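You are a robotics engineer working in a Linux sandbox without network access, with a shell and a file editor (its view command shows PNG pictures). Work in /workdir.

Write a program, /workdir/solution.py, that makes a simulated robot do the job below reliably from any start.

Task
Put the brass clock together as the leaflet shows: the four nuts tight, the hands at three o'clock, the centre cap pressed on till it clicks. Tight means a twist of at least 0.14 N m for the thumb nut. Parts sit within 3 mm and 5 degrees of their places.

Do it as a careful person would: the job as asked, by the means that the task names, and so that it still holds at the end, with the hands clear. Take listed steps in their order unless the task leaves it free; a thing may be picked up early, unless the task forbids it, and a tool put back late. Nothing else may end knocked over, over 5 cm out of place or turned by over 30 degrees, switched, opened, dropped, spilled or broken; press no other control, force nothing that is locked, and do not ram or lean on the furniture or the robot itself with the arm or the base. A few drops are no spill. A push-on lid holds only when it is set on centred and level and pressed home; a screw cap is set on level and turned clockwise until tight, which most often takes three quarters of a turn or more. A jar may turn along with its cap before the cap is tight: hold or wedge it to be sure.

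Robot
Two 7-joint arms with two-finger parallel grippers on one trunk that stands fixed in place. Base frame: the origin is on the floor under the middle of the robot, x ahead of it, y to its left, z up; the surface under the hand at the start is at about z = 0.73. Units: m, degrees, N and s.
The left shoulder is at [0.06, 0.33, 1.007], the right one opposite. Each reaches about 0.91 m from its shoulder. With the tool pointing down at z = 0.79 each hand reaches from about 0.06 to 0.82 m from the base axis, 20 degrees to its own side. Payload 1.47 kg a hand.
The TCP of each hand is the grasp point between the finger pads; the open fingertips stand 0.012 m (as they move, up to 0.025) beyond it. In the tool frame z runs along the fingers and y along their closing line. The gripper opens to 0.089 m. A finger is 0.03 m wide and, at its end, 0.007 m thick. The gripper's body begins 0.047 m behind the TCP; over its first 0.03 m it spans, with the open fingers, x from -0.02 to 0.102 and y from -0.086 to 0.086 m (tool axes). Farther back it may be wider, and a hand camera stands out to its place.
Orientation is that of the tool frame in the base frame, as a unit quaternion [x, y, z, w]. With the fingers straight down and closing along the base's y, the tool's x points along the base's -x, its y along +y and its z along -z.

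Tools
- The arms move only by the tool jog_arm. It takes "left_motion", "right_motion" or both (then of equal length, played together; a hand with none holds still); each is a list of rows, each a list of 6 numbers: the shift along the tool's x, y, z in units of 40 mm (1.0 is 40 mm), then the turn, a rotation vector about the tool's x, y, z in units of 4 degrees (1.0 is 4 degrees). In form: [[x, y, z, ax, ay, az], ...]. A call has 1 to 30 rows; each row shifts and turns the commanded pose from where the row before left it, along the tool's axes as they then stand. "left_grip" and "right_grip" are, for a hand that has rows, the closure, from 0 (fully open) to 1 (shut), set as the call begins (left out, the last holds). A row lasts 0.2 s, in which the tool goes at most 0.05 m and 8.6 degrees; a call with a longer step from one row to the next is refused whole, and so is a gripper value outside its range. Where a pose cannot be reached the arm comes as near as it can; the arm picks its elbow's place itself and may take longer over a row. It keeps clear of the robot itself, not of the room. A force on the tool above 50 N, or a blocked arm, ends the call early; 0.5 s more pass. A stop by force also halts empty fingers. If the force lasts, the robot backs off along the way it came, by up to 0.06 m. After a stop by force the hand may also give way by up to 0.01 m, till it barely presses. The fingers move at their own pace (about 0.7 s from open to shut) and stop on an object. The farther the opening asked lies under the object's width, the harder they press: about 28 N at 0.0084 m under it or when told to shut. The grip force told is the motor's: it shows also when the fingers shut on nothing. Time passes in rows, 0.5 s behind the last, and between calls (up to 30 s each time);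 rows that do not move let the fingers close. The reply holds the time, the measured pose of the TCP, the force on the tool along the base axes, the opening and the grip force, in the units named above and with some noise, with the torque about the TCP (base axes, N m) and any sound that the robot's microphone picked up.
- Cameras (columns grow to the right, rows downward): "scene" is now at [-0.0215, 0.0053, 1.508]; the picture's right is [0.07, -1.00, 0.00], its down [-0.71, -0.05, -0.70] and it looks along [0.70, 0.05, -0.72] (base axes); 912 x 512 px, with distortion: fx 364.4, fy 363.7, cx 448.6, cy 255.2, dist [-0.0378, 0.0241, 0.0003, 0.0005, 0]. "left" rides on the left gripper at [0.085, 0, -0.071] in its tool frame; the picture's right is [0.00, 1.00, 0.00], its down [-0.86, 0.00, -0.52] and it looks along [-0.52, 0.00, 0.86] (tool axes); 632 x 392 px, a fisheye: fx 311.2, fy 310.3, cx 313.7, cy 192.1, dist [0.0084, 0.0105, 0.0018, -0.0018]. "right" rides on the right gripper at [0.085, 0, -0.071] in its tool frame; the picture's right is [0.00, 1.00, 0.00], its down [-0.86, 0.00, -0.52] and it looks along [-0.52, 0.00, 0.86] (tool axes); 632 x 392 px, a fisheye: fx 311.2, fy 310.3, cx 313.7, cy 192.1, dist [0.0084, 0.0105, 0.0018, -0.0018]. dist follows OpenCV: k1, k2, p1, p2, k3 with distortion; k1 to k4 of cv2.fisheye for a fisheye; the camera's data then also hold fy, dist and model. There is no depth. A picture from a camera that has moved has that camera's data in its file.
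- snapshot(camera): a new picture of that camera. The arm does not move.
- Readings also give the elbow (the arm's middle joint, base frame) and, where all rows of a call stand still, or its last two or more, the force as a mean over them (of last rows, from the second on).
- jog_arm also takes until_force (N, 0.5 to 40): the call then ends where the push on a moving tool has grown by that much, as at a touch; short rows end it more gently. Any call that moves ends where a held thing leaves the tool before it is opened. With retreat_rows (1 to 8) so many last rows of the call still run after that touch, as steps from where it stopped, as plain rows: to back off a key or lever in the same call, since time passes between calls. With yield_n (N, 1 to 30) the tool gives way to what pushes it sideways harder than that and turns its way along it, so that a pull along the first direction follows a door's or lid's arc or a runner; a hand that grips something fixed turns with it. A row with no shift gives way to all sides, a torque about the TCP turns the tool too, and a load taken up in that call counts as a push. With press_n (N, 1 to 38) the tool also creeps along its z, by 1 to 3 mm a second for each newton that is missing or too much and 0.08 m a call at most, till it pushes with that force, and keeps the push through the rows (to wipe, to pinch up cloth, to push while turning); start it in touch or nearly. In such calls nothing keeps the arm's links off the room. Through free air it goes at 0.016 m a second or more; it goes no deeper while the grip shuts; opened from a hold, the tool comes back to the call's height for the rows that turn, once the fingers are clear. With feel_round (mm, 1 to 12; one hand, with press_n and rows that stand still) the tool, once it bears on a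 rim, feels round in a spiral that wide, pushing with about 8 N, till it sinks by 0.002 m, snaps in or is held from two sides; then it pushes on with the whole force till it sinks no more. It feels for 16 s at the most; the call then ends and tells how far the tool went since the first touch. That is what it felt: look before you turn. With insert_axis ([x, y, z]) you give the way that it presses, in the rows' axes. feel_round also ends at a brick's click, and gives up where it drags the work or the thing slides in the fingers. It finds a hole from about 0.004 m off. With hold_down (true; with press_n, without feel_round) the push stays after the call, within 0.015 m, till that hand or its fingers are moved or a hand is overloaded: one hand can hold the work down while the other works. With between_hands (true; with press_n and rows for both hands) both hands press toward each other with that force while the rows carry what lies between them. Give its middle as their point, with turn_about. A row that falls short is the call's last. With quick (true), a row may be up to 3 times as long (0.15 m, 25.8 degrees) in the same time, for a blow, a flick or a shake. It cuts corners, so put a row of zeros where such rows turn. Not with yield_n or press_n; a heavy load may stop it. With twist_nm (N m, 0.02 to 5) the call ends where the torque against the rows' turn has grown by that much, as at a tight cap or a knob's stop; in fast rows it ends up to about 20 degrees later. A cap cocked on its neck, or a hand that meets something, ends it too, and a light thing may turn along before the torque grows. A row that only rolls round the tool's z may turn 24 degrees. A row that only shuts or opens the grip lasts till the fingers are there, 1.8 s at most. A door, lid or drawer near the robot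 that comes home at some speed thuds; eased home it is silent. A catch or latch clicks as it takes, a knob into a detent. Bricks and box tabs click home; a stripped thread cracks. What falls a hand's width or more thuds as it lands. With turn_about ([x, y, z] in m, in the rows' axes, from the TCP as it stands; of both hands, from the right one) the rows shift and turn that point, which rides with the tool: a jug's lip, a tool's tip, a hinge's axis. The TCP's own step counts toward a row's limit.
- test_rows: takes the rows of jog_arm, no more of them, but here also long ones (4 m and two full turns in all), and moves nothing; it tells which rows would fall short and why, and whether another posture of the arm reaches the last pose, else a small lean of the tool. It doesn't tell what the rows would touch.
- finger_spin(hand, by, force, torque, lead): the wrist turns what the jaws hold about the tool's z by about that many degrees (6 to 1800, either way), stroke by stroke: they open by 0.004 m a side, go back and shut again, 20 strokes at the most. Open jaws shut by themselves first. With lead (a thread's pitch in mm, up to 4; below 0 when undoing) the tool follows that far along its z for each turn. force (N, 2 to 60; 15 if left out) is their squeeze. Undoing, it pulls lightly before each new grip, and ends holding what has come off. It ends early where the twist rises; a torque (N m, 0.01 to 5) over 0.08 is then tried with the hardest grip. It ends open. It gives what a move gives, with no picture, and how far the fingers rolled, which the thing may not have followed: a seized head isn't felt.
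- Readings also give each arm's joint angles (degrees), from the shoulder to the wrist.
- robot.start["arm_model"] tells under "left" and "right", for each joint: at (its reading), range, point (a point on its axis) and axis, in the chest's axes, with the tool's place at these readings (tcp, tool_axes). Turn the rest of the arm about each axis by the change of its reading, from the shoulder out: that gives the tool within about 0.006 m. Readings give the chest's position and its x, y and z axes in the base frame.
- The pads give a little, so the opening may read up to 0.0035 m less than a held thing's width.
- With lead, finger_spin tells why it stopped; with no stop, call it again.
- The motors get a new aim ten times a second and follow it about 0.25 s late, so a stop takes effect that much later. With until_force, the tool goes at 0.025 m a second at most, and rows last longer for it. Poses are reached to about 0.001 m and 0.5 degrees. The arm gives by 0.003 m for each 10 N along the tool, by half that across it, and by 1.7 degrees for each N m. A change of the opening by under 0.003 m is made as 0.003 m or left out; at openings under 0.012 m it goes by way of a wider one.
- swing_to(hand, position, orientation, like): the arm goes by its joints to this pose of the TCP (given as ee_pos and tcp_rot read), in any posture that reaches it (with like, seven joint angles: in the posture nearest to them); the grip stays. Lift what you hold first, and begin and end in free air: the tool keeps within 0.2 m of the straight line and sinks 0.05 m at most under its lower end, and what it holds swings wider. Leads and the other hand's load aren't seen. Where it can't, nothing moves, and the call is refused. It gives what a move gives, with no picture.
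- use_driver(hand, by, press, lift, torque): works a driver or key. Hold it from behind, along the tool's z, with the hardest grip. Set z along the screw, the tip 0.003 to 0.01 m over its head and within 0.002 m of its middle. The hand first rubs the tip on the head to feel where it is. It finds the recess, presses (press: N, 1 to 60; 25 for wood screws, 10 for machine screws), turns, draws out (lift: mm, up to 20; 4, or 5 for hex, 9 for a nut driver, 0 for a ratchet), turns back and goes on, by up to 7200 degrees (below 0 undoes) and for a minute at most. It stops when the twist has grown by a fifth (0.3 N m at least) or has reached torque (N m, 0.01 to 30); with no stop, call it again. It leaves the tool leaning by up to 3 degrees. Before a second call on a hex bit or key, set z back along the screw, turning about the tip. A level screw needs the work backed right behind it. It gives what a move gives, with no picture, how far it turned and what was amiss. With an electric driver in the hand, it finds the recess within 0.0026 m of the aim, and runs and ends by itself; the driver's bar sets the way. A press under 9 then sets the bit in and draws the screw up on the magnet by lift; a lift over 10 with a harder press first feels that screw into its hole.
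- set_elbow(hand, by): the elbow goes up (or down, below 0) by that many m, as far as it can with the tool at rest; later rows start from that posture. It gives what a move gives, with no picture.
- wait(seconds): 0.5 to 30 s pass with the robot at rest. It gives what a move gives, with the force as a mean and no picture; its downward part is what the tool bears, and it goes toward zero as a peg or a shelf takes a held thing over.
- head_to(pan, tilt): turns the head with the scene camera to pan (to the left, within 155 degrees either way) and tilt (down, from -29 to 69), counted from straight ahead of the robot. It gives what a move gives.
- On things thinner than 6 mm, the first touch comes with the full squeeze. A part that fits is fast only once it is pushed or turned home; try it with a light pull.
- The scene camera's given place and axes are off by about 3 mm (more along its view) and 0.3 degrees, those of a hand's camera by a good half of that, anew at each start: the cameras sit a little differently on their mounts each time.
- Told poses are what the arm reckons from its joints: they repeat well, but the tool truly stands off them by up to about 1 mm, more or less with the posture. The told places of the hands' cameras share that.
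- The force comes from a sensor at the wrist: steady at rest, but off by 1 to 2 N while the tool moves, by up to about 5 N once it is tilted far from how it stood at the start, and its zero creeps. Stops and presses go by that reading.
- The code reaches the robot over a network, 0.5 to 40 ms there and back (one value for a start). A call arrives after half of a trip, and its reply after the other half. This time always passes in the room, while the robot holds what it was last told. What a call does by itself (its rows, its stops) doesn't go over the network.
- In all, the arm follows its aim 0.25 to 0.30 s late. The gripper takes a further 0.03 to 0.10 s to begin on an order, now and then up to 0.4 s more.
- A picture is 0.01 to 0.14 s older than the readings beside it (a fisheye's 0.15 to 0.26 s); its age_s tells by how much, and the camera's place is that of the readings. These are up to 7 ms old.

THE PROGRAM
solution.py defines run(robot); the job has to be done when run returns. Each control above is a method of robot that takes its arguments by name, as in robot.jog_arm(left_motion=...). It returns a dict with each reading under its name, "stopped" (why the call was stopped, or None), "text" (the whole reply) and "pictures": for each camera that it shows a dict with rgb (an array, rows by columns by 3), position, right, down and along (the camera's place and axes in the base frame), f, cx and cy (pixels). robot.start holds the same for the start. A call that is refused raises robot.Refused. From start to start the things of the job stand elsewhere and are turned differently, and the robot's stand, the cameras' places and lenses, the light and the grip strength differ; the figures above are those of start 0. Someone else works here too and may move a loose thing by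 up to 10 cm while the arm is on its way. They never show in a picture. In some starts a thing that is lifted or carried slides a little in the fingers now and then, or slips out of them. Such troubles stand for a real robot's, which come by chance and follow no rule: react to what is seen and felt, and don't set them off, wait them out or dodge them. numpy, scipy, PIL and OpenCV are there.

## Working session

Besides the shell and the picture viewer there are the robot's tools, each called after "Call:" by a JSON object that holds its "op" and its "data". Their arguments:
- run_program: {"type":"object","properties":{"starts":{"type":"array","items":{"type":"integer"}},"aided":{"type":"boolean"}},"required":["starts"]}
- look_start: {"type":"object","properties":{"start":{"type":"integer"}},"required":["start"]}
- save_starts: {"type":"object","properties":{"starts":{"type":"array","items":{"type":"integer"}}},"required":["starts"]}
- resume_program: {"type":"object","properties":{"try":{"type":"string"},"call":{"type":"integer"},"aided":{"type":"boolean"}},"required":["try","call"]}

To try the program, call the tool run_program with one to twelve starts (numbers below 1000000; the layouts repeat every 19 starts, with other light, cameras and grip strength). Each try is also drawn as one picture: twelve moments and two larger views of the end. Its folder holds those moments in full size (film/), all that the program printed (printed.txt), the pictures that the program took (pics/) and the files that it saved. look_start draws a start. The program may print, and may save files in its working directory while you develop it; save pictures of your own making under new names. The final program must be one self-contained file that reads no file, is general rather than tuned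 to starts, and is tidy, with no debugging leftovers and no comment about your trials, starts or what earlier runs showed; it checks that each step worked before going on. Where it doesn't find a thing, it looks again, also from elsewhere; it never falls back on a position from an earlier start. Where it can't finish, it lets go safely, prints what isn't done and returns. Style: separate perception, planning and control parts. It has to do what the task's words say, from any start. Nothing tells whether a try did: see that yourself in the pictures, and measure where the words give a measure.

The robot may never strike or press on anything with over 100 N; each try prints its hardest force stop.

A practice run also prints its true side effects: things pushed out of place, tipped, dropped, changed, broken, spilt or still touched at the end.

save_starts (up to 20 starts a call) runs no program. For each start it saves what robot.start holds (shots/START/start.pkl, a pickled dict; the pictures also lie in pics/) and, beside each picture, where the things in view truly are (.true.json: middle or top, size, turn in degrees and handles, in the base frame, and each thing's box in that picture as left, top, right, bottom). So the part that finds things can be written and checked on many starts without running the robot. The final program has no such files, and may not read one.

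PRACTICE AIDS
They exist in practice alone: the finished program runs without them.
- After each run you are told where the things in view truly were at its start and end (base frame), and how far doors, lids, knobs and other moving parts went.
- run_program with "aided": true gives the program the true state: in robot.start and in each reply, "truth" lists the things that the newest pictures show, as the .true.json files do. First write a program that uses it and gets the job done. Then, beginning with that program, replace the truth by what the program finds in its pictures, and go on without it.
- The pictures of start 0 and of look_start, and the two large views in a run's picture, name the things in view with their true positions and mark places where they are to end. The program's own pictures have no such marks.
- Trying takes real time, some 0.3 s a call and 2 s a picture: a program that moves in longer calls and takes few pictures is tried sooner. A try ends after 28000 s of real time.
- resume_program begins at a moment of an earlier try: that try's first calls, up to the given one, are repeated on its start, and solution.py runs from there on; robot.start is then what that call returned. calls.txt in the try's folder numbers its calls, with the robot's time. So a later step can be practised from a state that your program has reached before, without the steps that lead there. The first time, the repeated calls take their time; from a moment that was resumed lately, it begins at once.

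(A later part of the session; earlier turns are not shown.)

View /tmp/a.png

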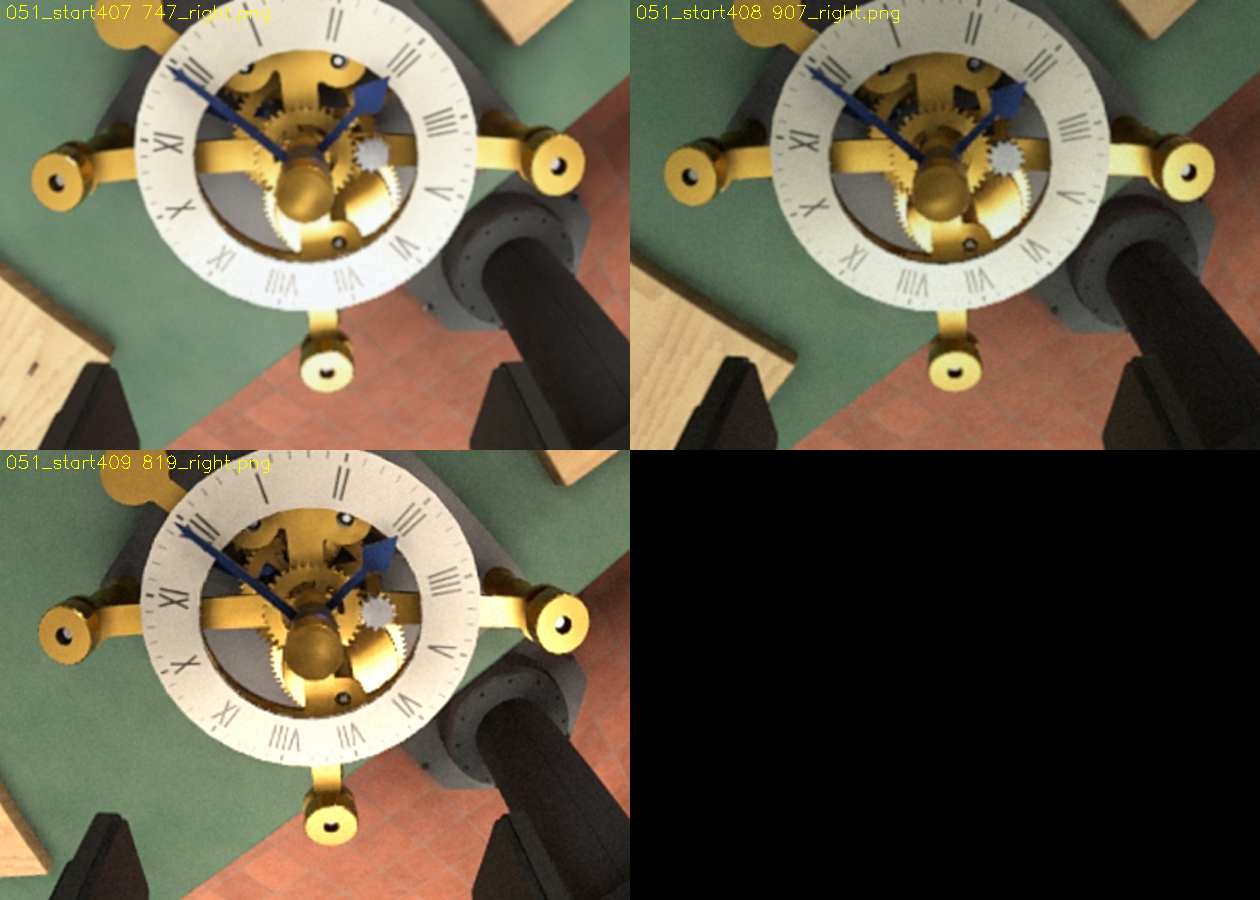

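View /tmp/b.png

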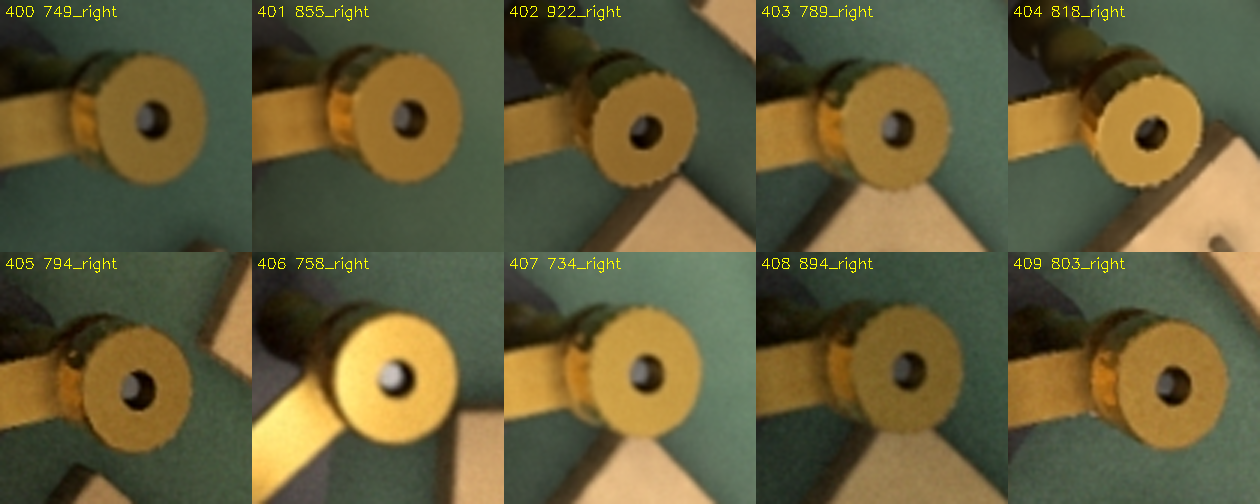

